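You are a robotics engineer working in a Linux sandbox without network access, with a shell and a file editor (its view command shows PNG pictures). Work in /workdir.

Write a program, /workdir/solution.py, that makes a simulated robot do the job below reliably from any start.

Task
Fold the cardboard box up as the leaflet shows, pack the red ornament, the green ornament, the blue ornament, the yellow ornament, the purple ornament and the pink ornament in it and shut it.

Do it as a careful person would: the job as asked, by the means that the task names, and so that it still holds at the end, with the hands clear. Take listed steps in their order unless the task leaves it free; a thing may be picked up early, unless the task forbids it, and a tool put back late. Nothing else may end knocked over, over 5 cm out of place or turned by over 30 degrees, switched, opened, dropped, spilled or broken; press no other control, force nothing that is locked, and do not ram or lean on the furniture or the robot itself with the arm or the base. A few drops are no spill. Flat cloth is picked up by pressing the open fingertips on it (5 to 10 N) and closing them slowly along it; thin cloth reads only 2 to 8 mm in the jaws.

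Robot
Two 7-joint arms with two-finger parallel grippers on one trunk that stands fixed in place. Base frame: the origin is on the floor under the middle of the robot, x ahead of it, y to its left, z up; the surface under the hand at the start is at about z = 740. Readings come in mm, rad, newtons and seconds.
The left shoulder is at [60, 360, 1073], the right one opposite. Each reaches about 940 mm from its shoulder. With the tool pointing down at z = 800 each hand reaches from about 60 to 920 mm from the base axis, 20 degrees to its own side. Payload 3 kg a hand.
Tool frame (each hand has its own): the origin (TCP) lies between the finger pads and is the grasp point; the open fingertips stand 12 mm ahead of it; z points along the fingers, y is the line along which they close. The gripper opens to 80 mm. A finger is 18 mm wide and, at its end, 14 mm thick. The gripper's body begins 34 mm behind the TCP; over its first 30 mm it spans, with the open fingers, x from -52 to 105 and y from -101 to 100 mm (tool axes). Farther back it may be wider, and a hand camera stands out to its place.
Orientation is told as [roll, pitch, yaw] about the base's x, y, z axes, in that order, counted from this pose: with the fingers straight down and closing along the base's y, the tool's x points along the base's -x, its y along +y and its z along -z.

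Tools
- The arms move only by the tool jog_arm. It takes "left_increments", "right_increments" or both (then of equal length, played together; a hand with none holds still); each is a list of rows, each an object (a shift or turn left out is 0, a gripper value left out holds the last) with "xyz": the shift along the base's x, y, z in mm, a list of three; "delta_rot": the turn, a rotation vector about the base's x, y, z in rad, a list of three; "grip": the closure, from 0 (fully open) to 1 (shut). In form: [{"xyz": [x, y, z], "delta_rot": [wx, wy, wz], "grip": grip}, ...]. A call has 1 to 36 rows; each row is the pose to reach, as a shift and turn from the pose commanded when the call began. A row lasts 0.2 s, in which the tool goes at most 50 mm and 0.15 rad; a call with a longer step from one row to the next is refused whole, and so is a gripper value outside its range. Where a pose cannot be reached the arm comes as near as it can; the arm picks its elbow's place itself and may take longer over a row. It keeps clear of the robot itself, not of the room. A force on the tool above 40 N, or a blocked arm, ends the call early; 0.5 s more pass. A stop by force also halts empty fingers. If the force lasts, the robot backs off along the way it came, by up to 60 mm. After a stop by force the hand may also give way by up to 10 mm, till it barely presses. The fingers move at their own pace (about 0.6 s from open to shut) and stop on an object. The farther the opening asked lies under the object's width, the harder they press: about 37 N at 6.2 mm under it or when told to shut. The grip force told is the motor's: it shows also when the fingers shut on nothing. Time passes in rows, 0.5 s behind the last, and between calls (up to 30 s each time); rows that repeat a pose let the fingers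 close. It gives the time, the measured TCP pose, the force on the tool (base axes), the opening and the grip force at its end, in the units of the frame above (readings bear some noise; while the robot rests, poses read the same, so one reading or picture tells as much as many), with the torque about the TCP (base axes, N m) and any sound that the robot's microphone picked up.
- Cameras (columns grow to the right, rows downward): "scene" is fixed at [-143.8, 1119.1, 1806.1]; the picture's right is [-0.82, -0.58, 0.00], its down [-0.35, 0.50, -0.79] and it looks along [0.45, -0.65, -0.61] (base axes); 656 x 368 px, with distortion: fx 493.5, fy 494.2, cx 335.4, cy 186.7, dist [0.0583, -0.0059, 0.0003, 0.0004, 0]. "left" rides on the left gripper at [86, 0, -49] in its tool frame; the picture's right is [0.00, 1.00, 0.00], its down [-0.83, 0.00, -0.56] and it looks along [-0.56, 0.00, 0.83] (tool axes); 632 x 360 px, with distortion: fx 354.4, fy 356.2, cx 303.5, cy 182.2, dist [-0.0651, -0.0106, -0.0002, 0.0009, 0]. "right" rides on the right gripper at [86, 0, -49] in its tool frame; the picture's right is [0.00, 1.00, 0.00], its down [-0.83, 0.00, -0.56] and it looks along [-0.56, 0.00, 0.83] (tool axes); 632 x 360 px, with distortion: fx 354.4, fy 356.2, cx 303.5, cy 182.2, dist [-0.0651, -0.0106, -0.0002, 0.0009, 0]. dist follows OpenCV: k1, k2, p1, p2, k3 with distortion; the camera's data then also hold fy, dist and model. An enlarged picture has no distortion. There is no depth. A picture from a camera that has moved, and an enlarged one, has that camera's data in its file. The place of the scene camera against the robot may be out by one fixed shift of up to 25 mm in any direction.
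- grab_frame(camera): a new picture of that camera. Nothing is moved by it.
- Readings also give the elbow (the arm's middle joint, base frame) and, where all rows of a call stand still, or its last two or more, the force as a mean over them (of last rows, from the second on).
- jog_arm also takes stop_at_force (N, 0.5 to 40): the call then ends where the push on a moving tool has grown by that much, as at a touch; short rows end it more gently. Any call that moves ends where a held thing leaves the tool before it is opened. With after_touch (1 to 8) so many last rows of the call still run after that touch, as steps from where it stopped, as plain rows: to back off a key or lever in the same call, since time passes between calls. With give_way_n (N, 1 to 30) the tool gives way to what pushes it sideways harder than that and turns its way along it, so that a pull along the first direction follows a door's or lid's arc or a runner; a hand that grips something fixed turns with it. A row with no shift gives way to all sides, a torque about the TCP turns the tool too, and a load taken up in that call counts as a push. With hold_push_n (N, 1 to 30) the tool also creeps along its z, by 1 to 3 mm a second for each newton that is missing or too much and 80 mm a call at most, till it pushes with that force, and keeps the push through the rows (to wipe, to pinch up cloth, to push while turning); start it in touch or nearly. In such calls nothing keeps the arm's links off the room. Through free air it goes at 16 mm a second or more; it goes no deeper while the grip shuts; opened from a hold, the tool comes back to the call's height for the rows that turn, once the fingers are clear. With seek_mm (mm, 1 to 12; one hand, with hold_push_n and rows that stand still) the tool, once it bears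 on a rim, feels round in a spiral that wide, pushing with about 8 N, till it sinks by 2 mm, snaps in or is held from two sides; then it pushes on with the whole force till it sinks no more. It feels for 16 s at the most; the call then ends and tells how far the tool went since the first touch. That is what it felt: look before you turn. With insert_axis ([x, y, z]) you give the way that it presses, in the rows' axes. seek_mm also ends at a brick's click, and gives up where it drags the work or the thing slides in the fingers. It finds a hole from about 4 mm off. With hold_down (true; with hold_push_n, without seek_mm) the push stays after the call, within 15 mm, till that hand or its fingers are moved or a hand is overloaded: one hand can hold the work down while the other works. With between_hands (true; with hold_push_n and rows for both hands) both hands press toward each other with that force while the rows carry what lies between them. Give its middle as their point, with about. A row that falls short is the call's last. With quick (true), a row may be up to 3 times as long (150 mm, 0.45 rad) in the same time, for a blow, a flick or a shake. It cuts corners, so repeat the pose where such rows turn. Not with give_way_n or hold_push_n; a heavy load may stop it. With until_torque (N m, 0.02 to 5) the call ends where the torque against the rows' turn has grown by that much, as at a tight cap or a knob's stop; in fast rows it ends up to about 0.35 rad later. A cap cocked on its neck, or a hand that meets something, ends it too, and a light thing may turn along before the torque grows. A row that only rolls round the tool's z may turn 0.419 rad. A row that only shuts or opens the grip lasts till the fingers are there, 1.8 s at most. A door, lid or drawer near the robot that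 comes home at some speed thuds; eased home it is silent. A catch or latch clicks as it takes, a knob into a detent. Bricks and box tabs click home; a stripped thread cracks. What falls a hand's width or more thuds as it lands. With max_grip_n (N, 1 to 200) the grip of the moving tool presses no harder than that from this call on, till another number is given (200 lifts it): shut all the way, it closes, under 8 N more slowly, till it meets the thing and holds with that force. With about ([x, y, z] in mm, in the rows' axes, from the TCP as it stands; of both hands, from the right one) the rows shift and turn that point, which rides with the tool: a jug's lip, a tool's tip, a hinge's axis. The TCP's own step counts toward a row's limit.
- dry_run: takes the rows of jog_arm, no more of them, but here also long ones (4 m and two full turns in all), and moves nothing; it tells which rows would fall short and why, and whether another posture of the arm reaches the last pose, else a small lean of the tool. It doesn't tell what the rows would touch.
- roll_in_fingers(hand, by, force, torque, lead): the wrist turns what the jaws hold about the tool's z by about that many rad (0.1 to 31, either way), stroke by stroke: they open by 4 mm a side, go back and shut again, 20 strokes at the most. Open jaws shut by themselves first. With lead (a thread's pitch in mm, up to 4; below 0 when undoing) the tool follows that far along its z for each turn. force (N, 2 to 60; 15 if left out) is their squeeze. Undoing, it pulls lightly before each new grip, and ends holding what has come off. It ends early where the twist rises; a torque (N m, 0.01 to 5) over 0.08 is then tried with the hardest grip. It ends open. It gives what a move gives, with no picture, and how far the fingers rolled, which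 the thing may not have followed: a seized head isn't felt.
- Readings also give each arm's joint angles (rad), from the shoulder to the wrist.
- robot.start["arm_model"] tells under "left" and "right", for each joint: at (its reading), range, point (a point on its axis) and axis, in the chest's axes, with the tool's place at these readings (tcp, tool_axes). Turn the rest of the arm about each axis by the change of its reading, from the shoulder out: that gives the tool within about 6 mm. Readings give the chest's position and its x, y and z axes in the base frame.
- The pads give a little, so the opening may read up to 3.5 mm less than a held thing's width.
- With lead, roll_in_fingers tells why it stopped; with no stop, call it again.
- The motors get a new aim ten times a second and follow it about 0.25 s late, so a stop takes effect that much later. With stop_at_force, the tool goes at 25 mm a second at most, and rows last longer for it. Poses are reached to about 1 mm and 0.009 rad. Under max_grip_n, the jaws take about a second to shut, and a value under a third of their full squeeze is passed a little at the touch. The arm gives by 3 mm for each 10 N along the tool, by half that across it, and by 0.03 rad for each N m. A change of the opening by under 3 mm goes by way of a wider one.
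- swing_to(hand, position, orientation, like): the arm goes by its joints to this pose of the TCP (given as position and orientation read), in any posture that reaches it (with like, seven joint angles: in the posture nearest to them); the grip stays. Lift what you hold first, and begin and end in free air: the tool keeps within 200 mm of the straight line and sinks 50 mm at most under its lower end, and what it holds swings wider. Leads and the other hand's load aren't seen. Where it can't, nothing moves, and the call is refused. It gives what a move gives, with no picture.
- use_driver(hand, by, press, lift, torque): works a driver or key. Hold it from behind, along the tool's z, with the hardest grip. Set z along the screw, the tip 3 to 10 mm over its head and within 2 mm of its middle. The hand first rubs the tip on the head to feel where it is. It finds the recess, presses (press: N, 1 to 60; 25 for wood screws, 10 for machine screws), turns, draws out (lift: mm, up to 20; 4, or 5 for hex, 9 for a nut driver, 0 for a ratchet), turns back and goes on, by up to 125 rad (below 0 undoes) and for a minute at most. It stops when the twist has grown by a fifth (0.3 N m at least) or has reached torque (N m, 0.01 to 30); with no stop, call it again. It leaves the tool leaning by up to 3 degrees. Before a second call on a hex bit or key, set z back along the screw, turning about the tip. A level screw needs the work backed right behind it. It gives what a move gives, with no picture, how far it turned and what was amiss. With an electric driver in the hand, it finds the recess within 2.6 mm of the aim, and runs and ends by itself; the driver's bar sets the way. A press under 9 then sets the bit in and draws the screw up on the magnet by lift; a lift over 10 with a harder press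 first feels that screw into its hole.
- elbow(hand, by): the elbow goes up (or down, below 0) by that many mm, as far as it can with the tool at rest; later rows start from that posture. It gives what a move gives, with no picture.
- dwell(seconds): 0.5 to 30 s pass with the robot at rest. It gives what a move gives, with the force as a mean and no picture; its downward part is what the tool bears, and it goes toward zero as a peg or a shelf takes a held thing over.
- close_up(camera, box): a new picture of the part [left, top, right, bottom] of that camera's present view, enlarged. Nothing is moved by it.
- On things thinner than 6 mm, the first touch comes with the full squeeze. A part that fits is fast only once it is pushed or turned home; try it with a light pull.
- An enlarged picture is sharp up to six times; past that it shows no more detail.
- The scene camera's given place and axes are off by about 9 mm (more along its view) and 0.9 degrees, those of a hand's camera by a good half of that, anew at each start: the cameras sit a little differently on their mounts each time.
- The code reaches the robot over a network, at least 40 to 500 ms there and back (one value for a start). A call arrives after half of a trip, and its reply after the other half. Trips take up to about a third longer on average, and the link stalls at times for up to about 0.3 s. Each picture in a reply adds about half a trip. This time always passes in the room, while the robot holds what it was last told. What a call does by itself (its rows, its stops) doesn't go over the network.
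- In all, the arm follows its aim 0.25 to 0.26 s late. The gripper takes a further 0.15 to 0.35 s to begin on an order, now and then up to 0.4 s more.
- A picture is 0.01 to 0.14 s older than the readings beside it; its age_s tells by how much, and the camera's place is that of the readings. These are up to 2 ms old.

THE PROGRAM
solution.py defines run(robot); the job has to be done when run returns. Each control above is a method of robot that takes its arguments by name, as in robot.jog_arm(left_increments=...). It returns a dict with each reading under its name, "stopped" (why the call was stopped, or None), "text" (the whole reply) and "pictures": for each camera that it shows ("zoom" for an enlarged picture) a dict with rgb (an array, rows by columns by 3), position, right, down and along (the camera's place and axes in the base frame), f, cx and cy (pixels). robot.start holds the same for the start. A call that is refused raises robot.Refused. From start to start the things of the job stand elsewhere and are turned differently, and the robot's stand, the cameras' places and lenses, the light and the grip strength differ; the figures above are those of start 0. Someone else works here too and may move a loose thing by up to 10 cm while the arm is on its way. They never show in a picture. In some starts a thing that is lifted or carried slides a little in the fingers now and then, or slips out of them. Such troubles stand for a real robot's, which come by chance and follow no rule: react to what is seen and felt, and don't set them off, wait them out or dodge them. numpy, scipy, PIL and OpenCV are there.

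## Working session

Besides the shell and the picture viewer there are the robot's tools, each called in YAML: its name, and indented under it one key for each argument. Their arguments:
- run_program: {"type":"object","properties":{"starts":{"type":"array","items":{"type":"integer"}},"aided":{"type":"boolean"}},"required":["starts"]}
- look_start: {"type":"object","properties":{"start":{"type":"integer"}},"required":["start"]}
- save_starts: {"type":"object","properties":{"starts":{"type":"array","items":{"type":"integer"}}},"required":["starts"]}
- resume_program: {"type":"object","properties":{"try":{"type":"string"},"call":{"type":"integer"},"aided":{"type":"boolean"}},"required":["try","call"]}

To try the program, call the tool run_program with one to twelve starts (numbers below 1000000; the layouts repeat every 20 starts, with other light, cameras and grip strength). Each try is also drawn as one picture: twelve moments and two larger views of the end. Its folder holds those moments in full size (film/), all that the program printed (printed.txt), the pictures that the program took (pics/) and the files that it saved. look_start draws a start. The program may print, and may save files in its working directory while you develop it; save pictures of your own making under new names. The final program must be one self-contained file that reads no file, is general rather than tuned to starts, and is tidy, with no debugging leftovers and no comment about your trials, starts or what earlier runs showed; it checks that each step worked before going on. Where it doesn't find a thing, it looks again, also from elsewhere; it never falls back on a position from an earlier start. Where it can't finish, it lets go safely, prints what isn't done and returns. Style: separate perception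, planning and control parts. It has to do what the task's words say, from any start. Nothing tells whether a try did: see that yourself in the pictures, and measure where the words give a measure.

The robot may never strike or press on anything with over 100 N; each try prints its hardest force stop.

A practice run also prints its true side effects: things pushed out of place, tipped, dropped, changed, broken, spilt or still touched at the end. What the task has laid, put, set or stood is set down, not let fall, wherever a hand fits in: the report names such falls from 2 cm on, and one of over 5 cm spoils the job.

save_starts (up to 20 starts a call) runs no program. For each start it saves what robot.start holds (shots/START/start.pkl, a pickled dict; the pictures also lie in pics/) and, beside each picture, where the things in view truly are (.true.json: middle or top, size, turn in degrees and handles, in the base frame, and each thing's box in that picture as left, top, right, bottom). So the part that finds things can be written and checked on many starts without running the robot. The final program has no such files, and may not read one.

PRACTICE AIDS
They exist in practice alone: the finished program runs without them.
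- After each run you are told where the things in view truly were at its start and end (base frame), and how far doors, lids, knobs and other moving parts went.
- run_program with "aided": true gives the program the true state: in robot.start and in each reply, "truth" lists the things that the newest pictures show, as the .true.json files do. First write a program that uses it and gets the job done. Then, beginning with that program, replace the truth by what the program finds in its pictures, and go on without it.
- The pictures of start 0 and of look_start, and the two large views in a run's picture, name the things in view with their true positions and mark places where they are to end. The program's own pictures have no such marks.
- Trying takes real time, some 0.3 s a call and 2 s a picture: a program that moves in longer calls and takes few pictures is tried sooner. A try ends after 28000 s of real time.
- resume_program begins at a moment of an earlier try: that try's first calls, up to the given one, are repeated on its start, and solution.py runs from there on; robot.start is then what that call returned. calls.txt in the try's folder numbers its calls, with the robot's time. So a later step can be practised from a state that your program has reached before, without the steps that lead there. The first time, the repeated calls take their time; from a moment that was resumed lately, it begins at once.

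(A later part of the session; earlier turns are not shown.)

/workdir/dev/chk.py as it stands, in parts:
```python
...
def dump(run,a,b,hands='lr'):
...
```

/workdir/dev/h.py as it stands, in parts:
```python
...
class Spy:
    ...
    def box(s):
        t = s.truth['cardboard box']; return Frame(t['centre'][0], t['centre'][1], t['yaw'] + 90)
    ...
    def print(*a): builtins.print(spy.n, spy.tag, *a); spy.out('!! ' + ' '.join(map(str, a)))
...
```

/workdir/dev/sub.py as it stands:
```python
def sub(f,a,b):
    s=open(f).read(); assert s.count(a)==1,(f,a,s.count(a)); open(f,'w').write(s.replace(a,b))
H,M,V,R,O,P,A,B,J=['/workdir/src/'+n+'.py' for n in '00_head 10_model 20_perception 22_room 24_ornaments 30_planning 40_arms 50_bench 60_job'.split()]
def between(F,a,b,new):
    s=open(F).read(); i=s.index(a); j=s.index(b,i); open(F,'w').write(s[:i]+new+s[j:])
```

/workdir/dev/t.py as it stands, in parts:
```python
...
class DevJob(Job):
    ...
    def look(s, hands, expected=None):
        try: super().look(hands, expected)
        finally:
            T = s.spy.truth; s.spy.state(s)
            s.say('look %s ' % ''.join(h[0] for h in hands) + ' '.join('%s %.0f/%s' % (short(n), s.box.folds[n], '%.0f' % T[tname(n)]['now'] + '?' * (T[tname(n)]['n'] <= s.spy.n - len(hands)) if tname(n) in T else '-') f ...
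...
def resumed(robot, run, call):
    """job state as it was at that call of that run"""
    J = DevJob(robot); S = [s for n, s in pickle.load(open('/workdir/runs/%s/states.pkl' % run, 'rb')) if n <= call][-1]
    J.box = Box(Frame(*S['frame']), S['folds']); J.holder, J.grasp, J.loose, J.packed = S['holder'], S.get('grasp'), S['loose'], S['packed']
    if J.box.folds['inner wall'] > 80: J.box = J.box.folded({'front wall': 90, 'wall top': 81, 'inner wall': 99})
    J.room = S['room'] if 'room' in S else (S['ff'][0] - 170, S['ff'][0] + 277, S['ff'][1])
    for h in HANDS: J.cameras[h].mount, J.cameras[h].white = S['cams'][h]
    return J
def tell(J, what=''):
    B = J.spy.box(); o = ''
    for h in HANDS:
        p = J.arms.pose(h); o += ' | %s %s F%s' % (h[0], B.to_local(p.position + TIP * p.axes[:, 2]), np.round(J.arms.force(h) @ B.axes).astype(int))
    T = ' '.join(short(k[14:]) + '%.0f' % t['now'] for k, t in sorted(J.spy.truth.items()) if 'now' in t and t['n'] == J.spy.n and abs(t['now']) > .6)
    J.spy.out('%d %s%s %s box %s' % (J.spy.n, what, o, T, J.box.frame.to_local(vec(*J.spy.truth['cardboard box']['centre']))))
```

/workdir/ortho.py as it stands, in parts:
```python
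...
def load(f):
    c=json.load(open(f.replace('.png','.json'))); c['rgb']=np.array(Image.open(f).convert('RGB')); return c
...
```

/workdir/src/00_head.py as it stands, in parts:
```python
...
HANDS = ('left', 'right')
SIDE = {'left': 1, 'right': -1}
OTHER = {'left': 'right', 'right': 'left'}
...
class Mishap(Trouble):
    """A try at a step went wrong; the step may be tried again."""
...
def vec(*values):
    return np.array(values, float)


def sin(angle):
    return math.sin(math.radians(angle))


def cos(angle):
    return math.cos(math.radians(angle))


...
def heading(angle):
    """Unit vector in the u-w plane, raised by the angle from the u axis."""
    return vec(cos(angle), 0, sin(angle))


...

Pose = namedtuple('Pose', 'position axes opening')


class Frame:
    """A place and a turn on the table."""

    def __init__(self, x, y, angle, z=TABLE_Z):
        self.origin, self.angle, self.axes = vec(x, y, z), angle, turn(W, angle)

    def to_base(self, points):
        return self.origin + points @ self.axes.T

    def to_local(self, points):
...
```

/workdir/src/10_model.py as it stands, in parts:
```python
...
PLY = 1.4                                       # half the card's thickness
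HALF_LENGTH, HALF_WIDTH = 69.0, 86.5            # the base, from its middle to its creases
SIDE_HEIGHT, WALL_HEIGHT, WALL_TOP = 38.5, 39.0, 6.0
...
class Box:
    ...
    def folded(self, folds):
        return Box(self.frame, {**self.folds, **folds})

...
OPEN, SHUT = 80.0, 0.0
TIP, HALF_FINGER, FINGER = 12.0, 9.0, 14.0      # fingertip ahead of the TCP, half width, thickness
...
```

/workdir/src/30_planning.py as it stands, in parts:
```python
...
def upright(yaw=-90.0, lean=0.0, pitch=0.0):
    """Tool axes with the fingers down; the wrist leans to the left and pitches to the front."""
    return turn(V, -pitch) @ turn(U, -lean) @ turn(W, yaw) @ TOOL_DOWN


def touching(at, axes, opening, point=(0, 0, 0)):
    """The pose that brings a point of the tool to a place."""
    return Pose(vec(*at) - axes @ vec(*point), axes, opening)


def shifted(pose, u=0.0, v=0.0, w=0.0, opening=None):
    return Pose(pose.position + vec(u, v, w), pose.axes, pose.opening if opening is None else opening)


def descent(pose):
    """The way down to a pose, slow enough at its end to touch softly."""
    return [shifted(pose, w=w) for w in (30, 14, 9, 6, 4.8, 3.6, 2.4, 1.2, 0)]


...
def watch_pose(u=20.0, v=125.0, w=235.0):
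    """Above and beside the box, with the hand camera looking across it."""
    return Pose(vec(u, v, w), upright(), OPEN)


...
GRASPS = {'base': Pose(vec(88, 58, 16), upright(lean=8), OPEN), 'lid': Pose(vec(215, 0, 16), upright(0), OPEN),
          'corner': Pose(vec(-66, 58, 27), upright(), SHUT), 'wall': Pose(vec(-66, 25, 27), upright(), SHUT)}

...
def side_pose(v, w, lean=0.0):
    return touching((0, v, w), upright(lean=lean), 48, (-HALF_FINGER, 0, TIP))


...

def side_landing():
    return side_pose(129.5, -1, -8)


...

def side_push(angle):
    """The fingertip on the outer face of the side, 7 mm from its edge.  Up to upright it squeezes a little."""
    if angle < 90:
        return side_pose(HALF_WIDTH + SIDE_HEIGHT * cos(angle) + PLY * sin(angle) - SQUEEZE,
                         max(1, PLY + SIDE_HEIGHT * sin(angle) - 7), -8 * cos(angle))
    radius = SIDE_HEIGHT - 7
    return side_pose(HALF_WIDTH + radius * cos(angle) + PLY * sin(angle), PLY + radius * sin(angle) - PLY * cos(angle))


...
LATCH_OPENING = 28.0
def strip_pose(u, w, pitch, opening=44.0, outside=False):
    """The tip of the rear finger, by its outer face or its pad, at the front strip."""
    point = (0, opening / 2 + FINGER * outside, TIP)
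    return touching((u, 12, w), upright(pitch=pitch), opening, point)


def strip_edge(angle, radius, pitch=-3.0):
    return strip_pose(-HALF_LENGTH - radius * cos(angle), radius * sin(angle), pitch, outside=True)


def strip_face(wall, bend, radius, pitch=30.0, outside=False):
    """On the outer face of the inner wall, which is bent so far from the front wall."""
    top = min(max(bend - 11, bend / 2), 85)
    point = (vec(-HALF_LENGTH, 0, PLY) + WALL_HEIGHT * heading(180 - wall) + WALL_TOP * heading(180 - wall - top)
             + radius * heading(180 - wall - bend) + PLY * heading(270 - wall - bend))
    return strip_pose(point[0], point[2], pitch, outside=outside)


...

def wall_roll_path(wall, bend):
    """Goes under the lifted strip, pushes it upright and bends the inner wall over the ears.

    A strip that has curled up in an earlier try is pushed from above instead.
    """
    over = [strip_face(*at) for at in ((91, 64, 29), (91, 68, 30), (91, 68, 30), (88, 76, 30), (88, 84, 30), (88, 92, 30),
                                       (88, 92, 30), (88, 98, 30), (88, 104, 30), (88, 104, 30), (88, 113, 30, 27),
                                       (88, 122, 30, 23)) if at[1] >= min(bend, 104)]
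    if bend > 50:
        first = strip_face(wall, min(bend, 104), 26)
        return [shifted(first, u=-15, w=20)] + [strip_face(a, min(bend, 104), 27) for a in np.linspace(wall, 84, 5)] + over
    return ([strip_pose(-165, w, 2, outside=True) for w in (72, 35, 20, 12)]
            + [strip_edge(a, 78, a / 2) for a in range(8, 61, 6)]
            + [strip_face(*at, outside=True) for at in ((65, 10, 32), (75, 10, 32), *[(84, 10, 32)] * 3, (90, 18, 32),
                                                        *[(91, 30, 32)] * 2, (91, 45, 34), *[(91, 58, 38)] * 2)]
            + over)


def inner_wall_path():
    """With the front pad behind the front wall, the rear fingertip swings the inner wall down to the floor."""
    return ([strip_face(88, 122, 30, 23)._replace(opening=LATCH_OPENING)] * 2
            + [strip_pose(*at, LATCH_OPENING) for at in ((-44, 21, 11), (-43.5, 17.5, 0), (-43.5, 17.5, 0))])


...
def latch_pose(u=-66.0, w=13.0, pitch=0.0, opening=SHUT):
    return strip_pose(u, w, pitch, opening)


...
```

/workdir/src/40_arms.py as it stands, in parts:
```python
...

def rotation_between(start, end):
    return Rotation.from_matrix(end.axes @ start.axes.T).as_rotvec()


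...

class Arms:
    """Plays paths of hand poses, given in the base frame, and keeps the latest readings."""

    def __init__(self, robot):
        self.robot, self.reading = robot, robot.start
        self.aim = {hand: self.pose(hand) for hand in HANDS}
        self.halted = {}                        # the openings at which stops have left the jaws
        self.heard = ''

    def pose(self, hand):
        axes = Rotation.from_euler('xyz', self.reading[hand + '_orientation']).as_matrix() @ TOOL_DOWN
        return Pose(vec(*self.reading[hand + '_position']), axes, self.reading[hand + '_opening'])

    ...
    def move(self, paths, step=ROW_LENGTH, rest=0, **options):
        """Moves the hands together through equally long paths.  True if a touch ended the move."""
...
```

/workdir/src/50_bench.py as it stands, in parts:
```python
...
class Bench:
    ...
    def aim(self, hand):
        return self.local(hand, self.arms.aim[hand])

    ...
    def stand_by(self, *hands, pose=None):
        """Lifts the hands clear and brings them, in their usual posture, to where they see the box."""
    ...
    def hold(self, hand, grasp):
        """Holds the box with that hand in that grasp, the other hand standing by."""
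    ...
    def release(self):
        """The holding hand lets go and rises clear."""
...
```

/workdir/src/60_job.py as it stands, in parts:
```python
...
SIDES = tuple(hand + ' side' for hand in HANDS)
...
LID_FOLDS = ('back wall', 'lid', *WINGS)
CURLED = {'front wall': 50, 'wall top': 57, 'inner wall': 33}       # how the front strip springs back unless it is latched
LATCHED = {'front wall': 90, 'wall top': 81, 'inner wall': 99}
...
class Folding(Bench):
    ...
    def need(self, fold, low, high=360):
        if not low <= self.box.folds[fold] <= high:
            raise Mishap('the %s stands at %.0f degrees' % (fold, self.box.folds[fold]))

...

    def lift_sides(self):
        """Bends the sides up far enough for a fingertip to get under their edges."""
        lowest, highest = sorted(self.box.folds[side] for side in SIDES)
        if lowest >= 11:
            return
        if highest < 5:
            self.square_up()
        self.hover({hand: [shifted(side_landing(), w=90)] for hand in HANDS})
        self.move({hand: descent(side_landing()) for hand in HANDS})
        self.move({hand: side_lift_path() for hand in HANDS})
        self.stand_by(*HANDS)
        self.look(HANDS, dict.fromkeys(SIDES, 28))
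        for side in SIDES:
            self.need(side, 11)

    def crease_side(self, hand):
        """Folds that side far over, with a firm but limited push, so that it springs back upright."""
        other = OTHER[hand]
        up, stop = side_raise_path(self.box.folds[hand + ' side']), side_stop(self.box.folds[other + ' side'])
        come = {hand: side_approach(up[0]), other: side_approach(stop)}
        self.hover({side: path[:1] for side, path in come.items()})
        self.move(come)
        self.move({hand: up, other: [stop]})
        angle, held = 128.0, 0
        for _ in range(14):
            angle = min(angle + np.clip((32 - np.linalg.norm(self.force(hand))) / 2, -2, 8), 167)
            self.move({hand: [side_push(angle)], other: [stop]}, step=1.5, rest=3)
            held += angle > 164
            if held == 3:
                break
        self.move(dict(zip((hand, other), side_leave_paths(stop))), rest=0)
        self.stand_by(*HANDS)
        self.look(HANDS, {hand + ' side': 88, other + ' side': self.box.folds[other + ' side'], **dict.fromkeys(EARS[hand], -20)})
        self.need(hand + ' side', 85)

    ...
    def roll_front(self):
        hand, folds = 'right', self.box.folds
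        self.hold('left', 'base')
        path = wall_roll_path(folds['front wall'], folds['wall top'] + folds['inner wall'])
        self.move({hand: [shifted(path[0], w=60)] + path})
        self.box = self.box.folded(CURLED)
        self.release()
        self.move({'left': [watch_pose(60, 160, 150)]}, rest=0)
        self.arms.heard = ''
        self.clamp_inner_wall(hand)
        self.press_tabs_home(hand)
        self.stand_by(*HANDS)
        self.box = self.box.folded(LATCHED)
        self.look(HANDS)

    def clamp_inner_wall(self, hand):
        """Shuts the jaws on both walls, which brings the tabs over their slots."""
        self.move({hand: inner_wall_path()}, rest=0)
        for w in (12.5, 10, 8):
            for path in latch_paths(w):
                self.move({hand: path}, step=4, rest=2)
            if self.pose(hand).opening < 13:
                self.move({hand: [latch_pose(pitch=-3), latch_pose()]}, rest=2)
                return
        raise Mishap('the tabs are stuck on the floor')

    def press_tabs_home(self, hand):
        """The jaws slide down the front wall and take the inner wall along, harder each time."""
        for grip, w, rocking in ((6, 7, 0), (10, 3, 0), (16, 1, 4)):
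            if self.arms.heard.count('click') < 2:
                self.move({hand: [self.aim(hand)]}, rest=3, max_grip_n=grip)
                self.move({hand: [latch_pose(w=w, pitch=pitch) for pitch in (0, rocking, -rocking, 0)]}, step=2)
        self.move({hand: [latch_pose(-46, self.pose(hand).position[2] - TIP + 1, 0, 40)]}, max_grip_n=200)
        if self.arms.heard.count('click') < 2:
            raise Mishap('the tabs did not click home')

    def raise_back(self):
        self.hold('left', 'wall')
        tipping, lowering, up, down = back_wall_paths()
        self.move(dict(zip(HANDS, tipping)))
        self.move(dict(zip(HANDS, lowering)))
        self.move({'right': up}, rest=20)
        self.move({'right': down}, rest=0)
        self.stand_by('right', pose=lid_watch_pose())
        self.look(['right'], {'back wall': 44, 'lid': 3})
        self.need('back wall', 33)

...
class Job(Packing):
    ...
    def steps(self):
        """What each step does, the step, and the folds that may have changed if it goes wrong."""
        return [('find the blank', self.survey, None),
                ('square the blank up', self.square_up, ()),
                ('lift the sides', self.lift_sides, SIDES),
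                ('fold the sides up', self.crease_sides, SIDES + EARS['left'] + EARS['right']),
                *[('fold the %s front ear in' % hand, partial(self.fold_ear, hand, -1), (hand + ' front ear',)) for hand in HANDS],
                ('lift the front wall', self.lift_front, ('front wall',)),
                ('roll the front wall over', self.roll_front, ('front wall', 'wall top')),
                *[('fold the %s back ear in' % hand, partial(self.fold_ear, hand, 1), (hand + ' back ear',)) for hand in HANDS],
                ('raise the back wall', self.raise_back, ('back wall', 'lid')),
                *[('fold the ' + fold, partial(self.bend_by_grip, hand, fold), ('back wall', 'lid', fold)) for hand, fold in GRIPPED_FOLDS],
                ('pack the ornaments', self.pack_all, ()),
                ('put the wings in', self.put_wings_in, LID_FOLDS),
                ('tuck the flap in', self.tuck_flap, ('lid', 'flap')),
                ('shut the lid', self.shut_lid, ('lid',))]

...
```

```bash
cd /workdir; cat > dev/d5.py <<'E'
GRASPS['middle'] = Pose(vec(0, -20, 18), upright(lean=18), OPEN)
def edge(a, lean=-8): return side_pose(HALF_WIDTH + SIDE_HEIGHT * cos(a), SIDE_HEIGHT * sin(a), lean)
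def main(robot):
    J = resumed(robot, '080_start47', 18)
    J.spy.tag = 'x'
    for hand, push in (('left', 12), ('right', 18)):
        J.hold(OTHER[hand], 'middle'); tell(J, 'held')
        J.move({hand: [shifted(side_landing(), w=90)] + descent(side_landing())}); tell(J, 'landed')
        axis = (J.box.frame.axes @ (-SIDE[hand] * V)).tolist()
        J.move({hand: [side_pose(124, -0.3, -8)]}, step=1.5); tell(J, 'in')
        J.move({hand: [J.aim(hand)]}, rest=4, hold_push_n=push, insert_axis=axis); tell(J, 'push')
        last = 0
        for a in (6, 12, 18, 26, 34, 44, 54):
            J.move({hand: [shifted(edge(x), v=-1) for x in np.linspace(last, a, 4)[1:]]}, rest=1, hold_push_n=push, insert_axis=axis); tell(J, 'a%d' % a); last = a
        J.move({hand: [shifted(J.aim(hand), v=10), shifted(J.aim(hand), v=25)]})
        J.stand_by(hand); J.look([hand], {hand + ' side': 28}); tell(J, 'end')
    J.release(); J.stand_by(*HANDS)
E
./mk2 dev/t.py dev/d5.py; grep -c . runs/080_start47/calls.txt; sed -n 17,19p runs/080_start47/calls.txt
```

```text
86
17 26.3 s grab_frame
18 26.5 s grab_frame
19 28.0 s jog_arm
```

resume_program:
  try: "080_start47"
  call: 18
  aided: true

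```text
start 47: the program ran to its end; ended at 92 s after 49 calls; force stops 0; side effects: none; picture: runs/081_start47/film.png
truly, at the start (base frame, mm): cardboard box middle [459.0, 135.0, 741.0], turned -80.0 degrees; red ornament middle [410.0, -44.0, 754.0], turned -83.0 degrees; cardboard box inside top [461.0, 135.0, 743.0], turned -80.0 degrees; green ornament middle [419.0, -119.0, 754.0], turned -66.0 degrees; blue ornament middle [485.0, -35.0, 754.0], turned -49.0 degrees; yellow ornament middle [494.0, -110.0, 754.0], turned -32.0 degrees; purple ornament middle [561.0, -26.0, 754.0], turned -15.0 degrees; pink ornament middle [570.0, -102.0, 754.0], turned 2.0 degrees; blue t-shirt middle [427.0, -310.0, 766.0]; folded red t-shirt middle [663.0, -272.0, 770.0], turned -89.0 degrees; grey tray middle [418.0, -310.0, 760.0], turned 90.0 degrees; folded red t-shirt middle [657.0, -268.0, 750.0], turned -91.0 degrees; cardboard box lid middle [628.0, 165.0, 741.0], turned to 0.0 degrees (shut 90.0, open 0.0); cardboard box back wall middle [546.0, 151.0, 741.0], turned to -0.0 degrees (shut 90.0, open 0.0); cardboard box left lid wing middle [614.0, 261.0, 741.0], turned to 0.0 degrees (shut 90.0, open 0.0); cardboard box left back ear middle [527.0, 255.0, 741.0], turned to 0.0 degrees (shut 90.0, open 0.0)
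truly, at the end (base frame, mm): cardboard box middle [461.0, 156.0, 742.0], turned -90.0 degrees; red ornament middle [410.0, -44.0, 754.0], turned -83.0 degrees; cardboard box inside top [462.0, 156.0, 743.0], turned -90.0 degrees; green ornament middle [419.0, -119.0, 754.0], turned -66.0 degrees; blue ornament middle [485.0, -35.0, 754.0], turned -49.0 degrees; yellow ornament middle [494.0, -110.0, 754.0], turned -32.0 degrees; purple ornament middle [561.0, -26.0, 754.0], turned -15.0 degrees; pink ornament middle [570.0, -102.0, 754.0], turned 2.0 degrees; cardboard box right side middle [460.0, 51.0, 750.0], turned to 25.3 degrees (shut 90.0, open 0.0); cardboard box left side middle [461.0, 262.0, 743.0], turned to 2.9 degrees (shut 90.0, open 0.0); cardboard box right back ear middle [548.0, 51.0, 750.0], turned to 0.1 degrees (shut 90.0, open 0.0); cardboard box left back ear middle [549.0, 261.0, 743.0], turned to 0.1 degrees (shut 90.0, open 0.0); cardboard box right front ear middle [370.0, 52.0, 750.0], turned to 0.1 degrees (shut 90.0, open 0.0); drying board middle [490.0, -73.0, 743.0], turned -83.0 degrees; cardboard box left front ear middle [371.0, 262.0, 743.0], turned to 0.1 degrees (shut 90.0, open 0.0); green t-shirt middle [451.0, 434.0, 766.0]
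truly, parts that move: cardboard box lid turns from 90 (shut) to 0 (open) degrees: 0 at the start, 0 to 0 on the way, 0 at the end; cardboard box back wall turns from 90 (shut) to 0 (open) degrees: -0 at the start, -0 to 0.2 on the way, 0 at the end; cardboard box left lid wing turns from 90 (shut) to 0 (open) degrees: 0 at the start, 0 to 0 on the way, 0 at the end; cardboard box left back ear turns from 90 (shut) to 0 (open) degrees: 0 at the start, 0 to 0.1 on the way, 0.1 at the end; cardboard box right side turns from 90 (shut) to 0 (open) degrees: 0 at the start, 0 to 57 on the way, 25.3 at the end; cardboard box inner wall turns from 90 (shut) to 0 (open) degrees: 0 at the start, 0 to 0 on the way, -0 at the end; cardboard box wall top turns from 90 (shut) to 0 (open) degrees: -0 at the start, -0 to -0 on the way, -0 at the end; cardboard box right front ear turns from 90 (shut) to 0 (open) degrees: 0 at the start, 0 to 0.1 on the way, 0.1 at the end
```

```bash
cd /workdir; cat runs/081*/dev.txt | cut -c1-200
```

```text
  3   28s check found 1.00 err [ 0.8 -0.4] -0.2
6 held | l [ 19.1 126.6 223.3] F[1 0 1] | r [ 1.4 23.1  5.7] F[-5 -6 24]  box [-0.6  0.9  1. ]
7 landed | l [  0.  136.9   1.6] F[2 0 5] | r [ 0.5 23.2  5.7] F[-4 -6 24]  box [0.4 0.9 1. ]
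8 in | l [  0.2 134.8   1.6] F[0 7 5] | r [ 0.5 23.3  5.7] F[-6 -5 24]  box [0.4 0.9 1. ]
9 push | l [  0.2 134.8   1.6] F[ 1 11  6] | r [ 0.5 23.3  5.7] F[-3 -5 24]  box [0.4 0.9 1. ]
10 a6 | l [  0.1 134.4   3.8] F[-2 13  0] | r [ 0.6 23.   5.5] F[-4 -6 23] ls4 box [0.4 0.9 1. ]
11 a12 | l [  0.4 133.9   8.3] F[-1 13  0] | r [ 0.7 22.9  5.5] F[-5 -6 24] ls10 box [0.4 0.9 1. ]
12 a18 | l [  0.2 133.1  12.1] F[-1 12 -2] | r [ 0.8 22.8  5.5] F[-4 -6 23] ls14 box [0.4 0.9 1. ]
13 a26 | l [ -0.4 126.7  18.4] F[0 0 0] | r [ 0.8 22.8  5.5] F[-5 -6 23] ls3 box [0.4 0.9 1. ]
14 a34 | l [ -0.2 112.4  22.4] F[-2 11  1] | r [ 0.9 22.7  5.7] F[-5 -9 22] ls3 box [0.4 0.9 1. ]
15 a44 | l [  0.  111.5  26.1] F[ 0 12 -4] | r [ 1.3 22.6  5.9] F[ -5 -10  23] ls3 box [0.4 0.9 1. ]
16 a54 | l [ -1.  109.8  31.1] F[ 0 12 -2] | r [ 0.5 22.5  5.9] F[ -4 -11  23] ls3 box [1.4 0.9 1. ]
 20   54s look l ls 11/3 found 0.90 err [-0.2  1.1] -0.6
20 end | l [ 18.8 124.  223.1] F[1 0 1] | r [ 0.6 22.8  5.6] F[-1 -6 23] ls3 box [ 0.2 -1.1  1. ]
 25   58s look lr  found 1.00 err [ 0.3 -0.9] -0.2
 28   60s check found 1.00 err [ 0.1 -1.1] -0.1
31 held | l [  0.2 -23.2   5.5] F[-3  4 24] | r [  19.2 -123.4  223.3] F[1 0 0] ls3 box [-0.3 -0.1  1. ]
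32 landed | l [  0.2 -23.2   5.5] F[-2  3 24] | r [  -0.1 -138.2    1.6] F[0 0 2] ls3 box [-0.3 -0.1  1. ]
33 in | l [  0.2 -23.3   5.5] F[-2  4 23] | r [  -0.  -134.6    1.4] F[-1 -5  5] ls3 box [-0.3 -0.1  1. ]
34 push | l [  0.3 -23.1   5.5] F[-1  4 24] | r [   0.1 -134.2    1.6] F[ -3 -17   9] ls3 box [-0.3 -0.1  1. ]
35 a6 | l [  0.5 -23.4   5.5] F[-1  7 24] | r [   0.3 -134.3    2.2] F[ -1 -16   0] ls3 rs1 box [-0.3  0.9  1. ]
36 a12 | l [ -0.3 -22.8   5.8] F[-2  8 25] | r [  -0.6 -133.3    6.4] F[  0 -18   0] ls3 rs7 box [0.7 0.9 1. ]
37 a18 | l [ -0.3 -23.5   5.7] F[-2  9 25] | r [  -0.4 -133.3   10.5] F[  2 -18  -1] ls3 rs13 box [0.7 1.9 1. ]
38 a26 | l [ -0.2 -23.3   5.7] F[-2 10 25] | r [  -0.6 -132.    15.5] F[  0 -17   2] ls3 rs21 box [0.7 1.9 1. ]
39 a34 | l [ -0.4 -23.2   5.6] F[-1 10 24] | r [  -0.5 -129.2   20.8] F[  0 -16   3] ls3 rs30 box [0.7 1.9 1. ]
40 a44 | l [ -0.4 -23.2   5.6] F[ 0 10 23] | r [  -0.4 -124.    28.6] F[ -1 -14   7] ls3 rs43 box [0.7 1.9 1. ]
41 a54 | l [ -0.4 -23.2   5.6] F[-2 11 24] | r [  -0.4 -116.7   34.8] F[ -2 -13  10] ls3 rs57 box [0.7 1.9 1. ]
 45   87s look r rs 23/25 found 0.80 err [ 0.2 -0.8] -0.1
45 end | l [ -0.3 -23.5   5.7] F[-1  7 24] | r [  19.2 -127.2  222.5] F[0 0 0] ls3 rs25 box [-0.2  0.8  1. ]
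```

```bash
cd /workdir; cat > /tmp/a.py <<'E'
exec(open('/workdir/dev/chk.py').read())
for r in ('080_start43','080_start49','080_start41'):
    L=load(r); ns=[n for n,tag,name,kw,d in L if tag.startswith('roll_front')]
    print(r, [l for l in open('runs/%s/dev.txt'%r).read().split('\n') if 'heard' in l or 'look r ' in l][-4:])
    dump(r,ns[0],min(ns[0]+18,ns[-1]-4),'r')
E
timeout 200 python3 /tmp/a.py | cut -c1-330 | sed -E 's/ (lbe|rbe|ls|rs)-?[0-9]+//g'
```

```text
080_start43 [' 97  181s look r rfe 90/91? rs 92/91 found 0.98 err [-0.4  0.2] -0.3', '108  202s look r fw 15/17? found 0.93 err [-0.8  0.9] -0.1', '  # 151 heard: click, click']
109 jog r36  | r [-54.1  -9.8  33.1] o44.3 F[-1  0  4] wt77 iw10 fw91 rfe101 lfe101 
110 jog r7  | r [-56.9 -10.5  20.9] o45.1 F[2 1 5] wt98 fw91 iw14 rfe94 lfe94 
111 jog l2  | r [-56.2 -10.4  20.8] o44.5 F[1 0 4] wt99 fw91 iw14 rfe94 lfe94 
112 jog l3  | r [-56.2 -10.4  20.7] o44.5 F[ 1 -1  4] wt99 fw91 iw14 rfe93 lfe94 
113 jog r7  | r [-56.   -9.8  18.5] o29.8 F[ 0 -1  3] iw38 wt99 fw91 rfe92 lfe92 
114 jog r3  | r [-58.4  -9.6  16. ] o29.2 F[0 1 4] iw47 fw91 wt99 rfe92 lfe92 
115 jog r3  | r [-60.9  -9.7  15.7] o24.0 F[-1  0  7] iw56 fw91 wt97 rfe91 lfe92 
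116 jog r3  | r [-58.3 -10.5  13.2] o29.6 F[-1  0  4] iw51 fw90 wt98 rfe91 lfe91 
117 jog r3  | r [-60.9  -9.8  12.2] o23.9 F[-2 -1  4] iw71 fw91 wt87 rfe91 lfe91 
118 jog r3  | r [-59.5 -10.9   9.4] o28.4 F[0 0 1] iw72 fw87 wt81 rfe89 lfe89 
119 jog r3  | r [-67.4 -10.6   9.1] o10.1 F[0 0 2] fw91 iw108 wt72 rfe90 lfe90 
120 jog r4  | r [-65.9 -10.2  12.4] o9.0 F[0 0 0] fw90 iw108 wt72 rfe90 lfe90 
121 jog r4  | r [-65.9 -10.2  13.2] o9.7 F[ 1 -1  0] fw90 iw108 wt72 rfe90 lfe90 
122 jog r7  | r [-66.2  -9.8   6.7] o9.7 F[0 1 0] fw90 iw108 wt73 rfe90 lfe90 
123 jog r4  | r [-66.2  -9.8   6.6] o9.7 F[ 0 -1  0] fw90 iw108 wt73 rfe90 lfe90 
124 jog r6  | r [-66.2 -10.4   4.7] o9.7 F[-1  0  1] fw90 iw107 wt73 rfe90 lfe90 
125 jog r4  | r [-66.5 -10.5   4.7] o9.1 F[0 1 3] fw90 iw107 wt74 rfe90 lfe90 
126 jog r5  | r [-65.7 -10.9   4.4] o9.2 F[0 0 9] fw90 iw104 wt76 rfe90 lfe90 
127 jog r2  | r [-66.3 -11.5   5.5] o40.1 F[ 0 -1  0] fw89 iw102 wt77 rfe90 lfe90 
080_start49 [' 98  172s look r rfe 92/92? rs 91/91 found 0.97 err [-1.1  0.1] 0.1', '109  192s look r fw 14/15? found 0.89 err [-1.2 -0.4] 0.2', '  # 123 heard: click, click']
110 jog r36  | r [-53.9 -11.2  34.3] o44.5 F[0 2 4] wt75 iw10 fw91 rfe96 lfe95 
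111 jog r7  | r [-57.3 -11.1  21.2] o44.6 F[2 1 4] wt98 fw90 iw15 rfe92 lfe90 
112 jog l2  | r [-57.3 -10.1  21.1] o44.7 F[2 1 4] wt99 fw90 iw14 rfe91 lfe90 
113 jog l3  | r [-57.4 -10.2  21. ] o44.5 F[ 1 -1  4] wt99 fw91 iw14 rfe91 lfe90 
114 jog r7  | r [-56.1 -11.6  18.1] o28.8 F[0 0 3] iw39 wt99 fw91 rfe90 lfe90 
115 jog r3  | r [-58.4 -11.7  15.9] o28.6 F[ 1 -1  6] iw48 fw91 wt99 rfe90 lfe90 
116 jog r3  | r [-64.1 -10.6  14.5] o16.1 F[-2  0  5] iw98 fw91 wt71 rfe93 lfe93 
117 jog r3  | r [-65.8 -11.8  11.6] o28.1 F[0 0 0] iw107 fw90 wt70 rfe90 lfe90 
118 jog r3  | r [-67.  -11.4  11.6] o10.4 F[ 0 -1  2] iw110 fw91 wt70 rfe90 lfe90 
119 jog r4  | r [-65.8 -11.7  13. ] o9.1 F[0 0 0] fw90 iw113 wt67 rfe90 lfe90 
120 jog r4  | r [-65.8 -11.7  12.8] o9.2 F[ 0  0 -2] fw90 iw113 wt67 rfe90 lfe90 
121 jog r7  | r [-65.8 -10.9   9.5] o9.5 F[-2 -2  7] fw90 iw103 wt77 rfe90 lfe90 
122 jog r4  | r [-65.7 -10.8   9.4] o9.5 F[-3 -1  7] fw90 iw102 wt78 rfe90 lfe90 
123 jog r6  | r [-65.6 -10.7   9.1] o9.5 F[-2 -2 13] fw90 iw100 wt80 rfe90 lfe90 
124 jog r2  | r [-66.4 -11.5   9.5] o40.5 F[0 0 0] fw89 iw99 wt80 rfe90 lfe90 
125 jog l7r7  | r [  20.8 -124.2  221.5] o80.0 F[1 1 0] lfe90 rfe90 wt80 iw99 
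080_start41 [' 97  204s look r rfe 93/93? rs 93/93 found 0.99 err [ 0.6 -0.3] -0.0', '108  228s look r fw 14/16? found 0.97 err [-0.3  0.6] 0.2', '  # 118 heard: click, click']
109 jog r36  | r [-53.1 -10.6  33.9] o44.1 F[ 0 -2  5] wt70 iw18 fw90 rfe93 lfe91 
110 jog r7  | r [-57.1 -10.9  20. ] o44.1 F[2 2 4] wt88 fw89 iw30 rfe93 lfe91 
111 jog l2  | r [-55.2 -10.9  19.4] o44.1 F[1 0 3] wt91 iw29 fw87 rfe93 lfe91 
112 jog l3  | r [-54.7 -12.   19. ] o43.9 F[ 2 -1  3] iw29 wt92 fw85 rfe92 lfe90 
113 jog r7  | r [-57.3 -11.5  17. ] o28.9 F[-1  0  2] iw44 wt98 fw88 rfe90 lfe90 
114 jog r3  | r [-59.7 -11.4  14.9] o28.9 F[0 0 3] iw52 fw88 wt98 rfe90 lfe90 
115 jog r3  | r [-66.8 -10.8  14.5] o10.6 F[0 2 6] iw110 fw91 wt71 rfe90 lfe90 
116 jog r4  | r [-65.9 -10.7  14. ] o9.1 F[ 1 -1  6] iw110 fw90 wt70 rfe90 lfe90 
117 jog r4  | r [-66.2 -10.6  13.7] o9.4 F[1 0 4] iw107 fw90 wt73 rfe90 lfe90 
118 jog r7  | r [-66.2 -10.2   9.6] o9.5 F[0 0 8] fw90 iw99 wt82 rfe90 lfe90 
119 jog r2  | r [-67.4 -11.2  10.7] o40.3 F[-1 -1  0] fw89 iw97 wt81 rfe90 lfe90 
120 jog l7r7  | r [  17.7 -123.8  222.5] o80.0 F[0 0 0] lfe90 wt81 rfe90 iw97 
```

```bash
cd /workdir; cat > /tmp/e.py <<'E'
exec(open('/workdir/dev/sub.py').read())
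# one-sided lift
between(P,'def side_landing():','def side_push(angle):','''def side_lift_paths(angle):
    """The way to the edge of a low side; then that of a finger which pushes on the edge and takes it up."""
    def lifted(to):
        return side_pose(HALF_WIDTH + SIDE_HEIGHT * cos(to) - 1, SIDE_HEIGHT * (sin(to) - sin(angle)) - 0.3, -8)

    landing = side_pose(129.5, -1, -8)
    come = [shifted(landing, w=90)] + descent(landing) + [blend(landing, lifted(angle), k / 4) for k in (1, 2, 3, 4)]
    return come, [lifted(angle)] * 4 + [lifted(to) for to in np.arange(angle + 2, 62, 2.5)]


''')
sub(P,"""          'corner': Pose(vec(-66, 58, 27)""","""          'middle': Pose(vec(0, -20, 18), upright(lean=14), OPEN),
          'corner': Pose(vec(-66, 58, 27)""")
between(J,'    def lift_sides(self):','    def crease_side(self, hand):','''    def lift_side(self, hand):
        """Bends that side up far enough for a fingertip to get under its edge."""
        side = hand + ' side'
        if self.box.folds[side] >= LIFTED:
            return
        self.hold(OTHER[hand], 'middle')
        come, lift = side_lift_paths(max(self.box.folds[side], 0))
        self.move({hand: come})
        self.move({hand: lift}, hold_push_n=20, insert_axis=(-SIDE[hand] * self.box.frame.axes[:, 1]).tolist())
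        self.move({hand: [shifted(self.aim(hand), v=v) for v in (4, 10, 25)]}, rest=0)
        self.let_box_be()
        self.look(HANDS, {side: 27})
        self.need(side, LIFTED)

''')
sub(J,"""                ('lift the sides', self.lift_sides, SIDES),
""","""                *[('lift the %s side' % hand, partial(self.lift_side, hand), SIDES) for hand in HANDS],
""")
sub(J,"self.let_box_be()\n","self.release()\n        self.stand_by(*HANDS)\n")
sub(J,"CURLED = {","LIFTED = 17                                     # from this angle on a side can be pushed from beneath\nCURLED = {")
# blend belongs to geometry now
between(A,'def rotation_between','class Arms','')
sub(H,"""Pose = namedtuple('Pose', 'position axes opening')

""","""Pose = namedtuple('Pose', 'position axes opening')


def rotation_between(start, end):
    return Rotation.from_matrix(end.axes @ start.axes.T).as_rotvec()


def blend(start, end, share):
    axes = Rotation.from_rotvec(share * rotation_between(start, end)).as_matrix() @ start.axes
    return Pose(start.position + share * (end.position - start.position), axes, end.opening)

""")
# curled strip
between(P,'def wall_roll_path(wall, bend):','def inner_wall_path():','''def wall_roll_path():
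    """Goes under the lifted strip, pushes it upright and bends the inner wall over the ears."""
    return ([strip_pose(-165, w, 2, outside=True) for w in (132, 72, 35, 20, 12)]
            + [strip_edge(a, 78, a / 2) for a in range(8, 61, 6)]
            + [strip_face(*at, outside=True) for at in ((65, 10, 32), (75, 10, 32), *[(84, 10, 32)] * 3, (90, 18, 32),
                                                        *[(91, 30, 32)] * 2, (91, 45, 34), *[(91, 58, 38)] * 2)]
            + [strip_face(*at) for at in ((91, 64, 29), (91, 68, 30), (91, 68, 30), (88, 76, 30), (88, 84, 30),
                                          *[(88, 92, 30)] * 2, (88, 98, 30), *[(88, 104, 30)] * 2,
                                          (88, 113, 30, 27), (88, 122, 30, 23))])


def curled_roll_path(wall):
    """For a strip that has curled up: the front finger sets the wall upright, then the rear one comes down."""
    def behind(wall, radius=30.0, pitch=38.0, opening=70.0):
        at = vec(-HALF_LENGTH, 12, PLY) + radius * heading(180 - wall) + PLY * heading(270 - wall)
        return touching(at, upright(pitch=pitch), opening, (0, -opening / 2, TIP))

    first = shifted(behind(max(wall, 45)), u=-10)
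    return ([shifted(first, u=-25, w=90), shifted(first, u=-25, w=32), first]
            + [behind(a) for a in np.linspace(max(wall, 45), 90, 6)]
            + [behind(90, *at) for at in ((30, 38, 61), (30, 38, 52), (30, 38, 44), (25, 34, 44), (19, 30, 40),
                                          (14, 27, 36), (11, 23, 36)) for _ in range(2)])


''')
sub(J,"""        path = wall_roll_path(folds['front wall'], folds['wall top'] + folds['inner wall'])
        self.move({hand: [shifted(path[0], w=60)] + path})
""","""        curled = folds['wall top'] + folds['inner wall'] > 50
        self.move({hand: curled_roll_path(folds['front wall']) if curled else wall_roll_path()})
""")
sub(J,"for w in (12.5, 10, 8):","for w in (12.5, 10, 8, 8, 7):")
between(J,"    def press_tabs_home(self, hand):","    def raise_back(self):",'''    def press_tabs_home(self, hand):
        """The jaws slide down the front wall and take the inner wall along: harder each time, then from higher up."""
        for _ in range(3):
            for grip, w, rocking in ((6, 7, 0), (10, 3, 0), (16, 1, 4)):
                if self.arms.heard.count('click') < 2:
                    self.move({hand: [self.aim(hand)._replace(opening=SHUT)]}, rest=3, max_grip_n=grip)
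                    self.move({hand: [latch_pose(w=w, pitch=pitch) for pitch in (0, rocking, -rocking, 0)]}, step=2)
            self.move({hand: [latch_pose(-52, self.pose(hand).position[2] - TIP + 1, 0, LATCH_OPENING)]}, max_grip_n=200)
            if self.arms.heard.count('click') >= 2:
                return
            self.move({hand: [latch_pose(-52, 18, 0, LATCH_OPENING)]})
            self.move({hand: [latch_pose(w=18)]}, rest=2)
        raise Mishap('the tabs did not click home')

''')
E
python3 /tmp/e.py; cat > dev/d5.py <<'E'
def main(robot):
    J = resumed(robot, '080_start49', 109); J.holder = J.grasp = None
    J.box = J.box.folded(CURLED); J.spy.tag = 'x'
    J.look(HANDS, {f: J.box.folds[f] for f in ('front wall', 'wall top')})
    mv = J.move
    def move(paths, **k):
        r = mv(paths, **k); tell(J); return r
    J.move = move
    J.hold('left', 'base')
    path = curled_roll_path(J.box.folds['front wall'])
    for a, b in ((0, 3), (3, 9), (9, 15), (15, 19), (19, 23)): J.move({'right': path[a:b]})
    J.release(); J.move({'left': [watch_pose(60, 160, 150)]}, rest=0); J.arms.heard = ''
    J.clamp_inner_wall('right'); J.press_tabs_home('right'); J.stand_by(*HANDS)
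E
./mk2 dev/t.py dev/d5.py
```

```text
(no output)
```

resume_program:
  try: "079_start49"
  call: 133
  aided: true

```text
start 49: the program ran to its end; ended at 307 s after 46 calls; force stops 0; side effects: ornament box roll is still touched; ornament box inner is still touched; picture: runs/082_start49/film.png
truly, at the start (base frame, mm): cardboard box middle [432.0, 150.0, 741.0], turned -78.0 degrees; red ornament middle [419.0, -43.0, 754.0], turned -91.0 degrees; cardboard box inside top [433.0, 150.0, 743.0], turned -78.0 degrees; green ornament middle [418.0, -119.0, 754.0], turned -74.0 degrees; blue ornament middle [495.0, -44.0, 754.0], turned -57.0 degrees; yellow ornament middle [494.0, -120.0, 754.0], turned -40.0 degrees; purple ornament middle [571.0, -45.0, 754.0], turned -23.0 degrees; pink ornament middle [570.0, -121.0, 754.0], turned -6.0 degrees; cardboard box lid flap middle [678.0, 201.0, 741.0], turned to 0.0 degrees (shut 90.0, open 0.0); cardboard box lid middle [600.0, 185.0, 741.0], turned to 0.0 degrees (shut 90.0, open 0.0); cardboard box left lid wing middle [583.0, 280.0, 741.0], turned to 0.0 degrees (shut 90.0, open 0.0); cardboard box right lid wing middle [622.0, 91.0, 741.0], turned to 0.0 degrees (shut 90.0, open 0.0); cardboard box back wall middle [519.0, 168.0, 741.0], turned to -0.0 degrees (shut 90.0, open 0.0); box leaflet middle [834.0, 65.0, 873.0], turned -90.0 degrees; cardboard box left back ear middle [496.0, 271.0, 741.0], turned to 0.0 degrees (shut 90.0, open 0.0); blue t-shirt middle [427.0, -310.0, 766.0]
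truly, at the end (base frame, mm): cardboard box middle [483.0, 156.0, 744.0], turned -90.0 degrees; red ornament middle [419.0, -43.0, 754.0], turned -91.0 degrees; cardboard box inside top [485.0, 156.0, 745.0], turned -90.0 degrees; green ornament middle [418.0, -119.0, 754.0], turned -74.0 degrees; blue ornament middle [495.0, -44.0, 754.0], turned -57.0 degrees; yellow ornament middle [494.0, -120.0, 754.0], turned -40.0 degrees; purple ornament middle [571.0, -45.0, 754.0], turned -23.0 degrees; cardboard box wall top middle [385.0, 156.0, 776.0], turned to 6.7 degrees (shut 90.0, open 0.0); cardboard box front wall middle [400.0, 156.0, 759.0], turned to 46.3 degrees (shut 90.0, open 0.0); cardboard box inner wall middle [400.0, 156.0, 788.0], turned to 98.5 degrees (shut 90.0, open 0.0); cardboard box right front ear middle [417.0, 94.0, 764.0], turned to 88.9 degrees (shut 90.0, open 0.0); cardboard box left front ear middle [417.0, 218.0, 764.0], turned to 88.8 degrees (shut 90.0, open 0.0); cardboard box right side middle [484.0, 70.0, 764.0], turned to 91.0 degrees (shut 90.0, open 0.0); cardboard box left side middle [483.0, 242.0, 764.0], turned to 91.2 degrees (shut 90.0, open 0.0); cardboard box left back ear middle [568.0, 254.0, 762.0], turned to -31.1 degrees (shut 90.0, open 0.0); cardboard box back wall middle [572.0, 156.0, 743.0], turned to 0.0 degrees (shut 90.0, open 0.0)
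truly, parts that move: cardboard box lid flap turns from 90 (shut) to 0 (open) degrees: 0 at the start, 0 to 0 on the way, 0 at the end; cardboard box lid turns from 90 (shut) to 0 (open) degrees: 0 at the start, -0.2 to 0 on the way, -0 at the end; cardboard box left lid wing turns from 90 (shut) to 0 (open) degrees: 0 at the start, 0 to 0.3 on the way, 0.3 at the end; cardboard box right lid wing turns from 90 (shut) to 0 (open) degrees: 0 at the start, 0 to 0.2 on the way, 0.2 at the end; cardboard box back wall turns from 90 (shut) to 0 (open) degrees: -0 at the start, -0 to 0.2 on the way, 0 at the end; cardboard box left back ear turns from 90 (shut) to 0 (open) degrees: 0 at the start, -67.6 to 0.6 on the way, -31.1 at the end; cardboard box inner wall turns from 90 (shut) to 0 (open) degrees: 0 at the start, -0.5 to 117.4 on the way, 98.5 at the end; cardboard box wall top turns from 90 (shut) to 0 (open) degrees: -0 at the start, -0.8 to 98.7 on the way, 6.7 at the end
46 x TROUBLE the tabs did not click home
```

```bash
cd /workdir; cat runs/082*/dev.txt | sed -E 's/ (lbe|rbe|ls|rs)-?[0-9]+//g; s/\| l \[[^|]*//' | cut -c1-200
```

```text
  2  234s look lr fw 51/- wt 83/- found 0.99 err [-0.7 -0.2] 0.3
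3  | r [  19.7 -124.1  223.1] F[-1  0  0] iw66 lfe89 box [0.7 0.2 1. ]
  5  239s check found 0.93 err [-0.8 -0.2] 0.3
6  | r [  19.7 -124.1  223.1] F[0 0 0] lfe89 box [0.7 0.2 1. ]
7  | r [  18.7 -124.   223.1] F[-1  1  0] lfe89 box [1.7 0.2 1. ]
8  | r [  18.1 -124.1  223.4] F[0 0 0] lfe89 box [1.7 0.2 1. ]
9  | r [-72.7 -13.5  45. ] F[0 0 1] fw52 iw66 lfe89 rfe89 wt57 box [1.7 0.2 1. ]
10  | r [-45.7 -13.   53.2] F[-3  0  0] fw84 iw66 lfe89 rfe89 wt57 box [1.7 0.2 1. ]
11  | r [-55.5 -10.5  45.6] F[-2  1  1] fw85 iw66 lfe89 rfe90 wt57 box [ 1.7 -0.8  1. ]
12  | r [-55.9 -10.7  31.5] F[-3  1  1] fw80 iw66 lfe89 rfe90 wt57 box [ 1.7 -0.8  1. ]
13  | r [-58.  -10.9  22.5] F[-4 -2  5] fw72 iw77 lfe89 rfe88 wt49 box [ 2.7 -0.8  1. ]
14  | r [-57.1 -11.6  22. ] F[0 0 5] fw72 iw77 lfe89 rfe88 wt49 box [3.7 0.2 1. ]
15  | r [-56.9 -11.7  21.9] F[ 0 -1  6] fw72 iw77 lfe89 rfe88 wt49 box [ 3.7 -0.8  1. ]
16  | r [-59.1 -12.3  17.5] F[ 0 -1  1] fw83 iw112 lfe89 rfe89 wt26 box [ 1.7 -0.8  2. ]
17  | r [-60.2 -12.2  13.8] F[0 0 0] fw86 iw105 lfe89 rfe89 wt42 box [-1.3 -0.8  2. ]
18  | r [-66.1 -11.5  13.6] F[0 0 2] fw91 iw116 lfe90 rfe90 wt64 box [ 4.7 -0.8  6. ]
19  | r [-65.4 -11.9  12.8] F[0 0 1] fw90 iw117 lfe90 rfe90 wt62 box [-0.3 -0.8 10. ]
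20  | r [-65.4 -11.9  12.6] F[0 0 0] fw90 iw117 lfe90 rfe90 wt62 box [-0.3 -0.8  9. ]
21  | r [-65.5 -12.1   6.7] F[ 1 -1  1] fw90 iw117 lfe90 rfe90 wt62 box [-0.3 -0.8  3. ]
22  | r [-66.2 -11.7   6.7] F[0 0 0] fw90 iw117 lfe90 rfe90 wt62 box [-0.3 -0.8  3. ]
23  | r [-66.3 -11.4   4.5] F[ 0 -2  5] fw90 iw117 lfe90 rfe90 wt63 box [-0.3 -0.8  2. ]
24  | r [-66.  -11.6   4.5] F[-2 -1  5] fw90 iw116 lfe90 rfe90 wt63 box [-0.3 -0.8  2. ]
25  | r [-66.1 -12.3   4.2] F[ 2 -2  9] fw90 iw113 lfe90 rfe90 wt67 box [1.7 0.2 2. ]
26  | r [-57.9 -12.    5.1] F[0 1 0] fw86 iw86 lfe89 rfe89 wt63 box [-7.3 -0.8  2. ]
27  | r [-57.2 -12.4  17.7] F[-1  1  0] fw85 iw86 lfe89 rfe89 wt61 box [-8.3  0.2 11. ]
28  | r [-65.2 -12.5  17.3] F[ 0 -1 -1] fw90 iw114 lfe90 rfe90 wt66 box [-0.3  0.2 15. ]
29  | r [-65.4 -12.5  17.1] F[0 0 0] fw90 iw114 lfe90 rfe90 wt66 box [-0.3  0.2 15. ]
30  | r [-66.2 -11.8   7.2] F[0 1 0] fw90 iw114 lfe90 rfe90 wt66 box [ 0.7 -0.8  5. ]
31  | r [-66.2 -11.8   7.1] F[ 0  0 -1] fw90 iw114 lfe90 rfe90 wt66 box [ 0.7 -0.8  5. ]
32  | r [-65.3 -12.    3.3] F[0 0 0] fw90 iw114 lfe90 rfe90 wt66 box [-0.3 -0.8  2. ]
33  | r [-65.3 -12.    3.3] F[ 0 -1  0] fw90 iw114 lfe90 rfe90 wt66 box [-0.3 -0.8  2. ]
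34  | r [-65.8 -12.2   3.2] F[0 0 7] fw90 iw114 lfe90 rfe90 wt66 box [0.7 0.2 2. ]
35  | r [-63.8 -12.4   3.9] F[ 0  0 -1] fw54 iw68 lfe89 rfe89 wt50 box [-2.3 -0.8  2. ]
36  | r [-77.2 -12.7  17.4] F[0 0 0] fw54 iw68 lfe89 rfe89 wt50 box [10.7  0.1  4. ]
37  | r [-83.2 -11.8  17.4] F[1 0 0] fw51 iw112 lfe89 rfe89 wt5 box [16.7 -0.9  5. ]
38  | r [-83.3 -12.7  17.3] F[1 1 0] fw49 iw98 lfe89 rfe89 wt22 box [16.7  0.1  5. ]
39  | r [-83.8 -12.6   9.8] F[ 0 -1  5] fw50 iw95 lfe89 rfe89 wt28 box [18.7  0.1  2. ]
40  | r [-83.8 -12.6   9.6] F[1 0 6] fw50 iw95 lfe89 rfe89 wt28 box [18.7  0.1  2. ]
41  | r [-83.7 -12.4   9.3] F[ 0 -4 12] fw50 iw95 lfe89 rfe89 wt29 box [18.7  0.1  2. ]
42  | r [-83.5 -12.4   9. ] F[-1 -4 12] fw50 iw95 lfe89 rfe89 wt29 box [18.7  0.1  2. ]
43  | r [-81.5 -11.6   8.2] F[ 2 -4 16] fw52 iw96 lfe89 rfe89 wt30 box [17.7  0.1  2. ]
44  | r [-82.3 -13.1   9.2] F[1 0 0] fw52 iw72 lfe89 rfe89 wt32 box [16.7  0.1  2. ]
45  | r [-82.2 -13.2  17.8] F[0 0 0] fw52 iw68 lfe89 rfe89 wt32 box [16.7  0.1  2. ]
46  | r [-88.4 -13.2  17.6] F[-1  1  0] fw46 iw98 lfe89 rfe89 wt7 box [22.7  0.1  4. ]
!! TROUBLE the tabs did not click home
```

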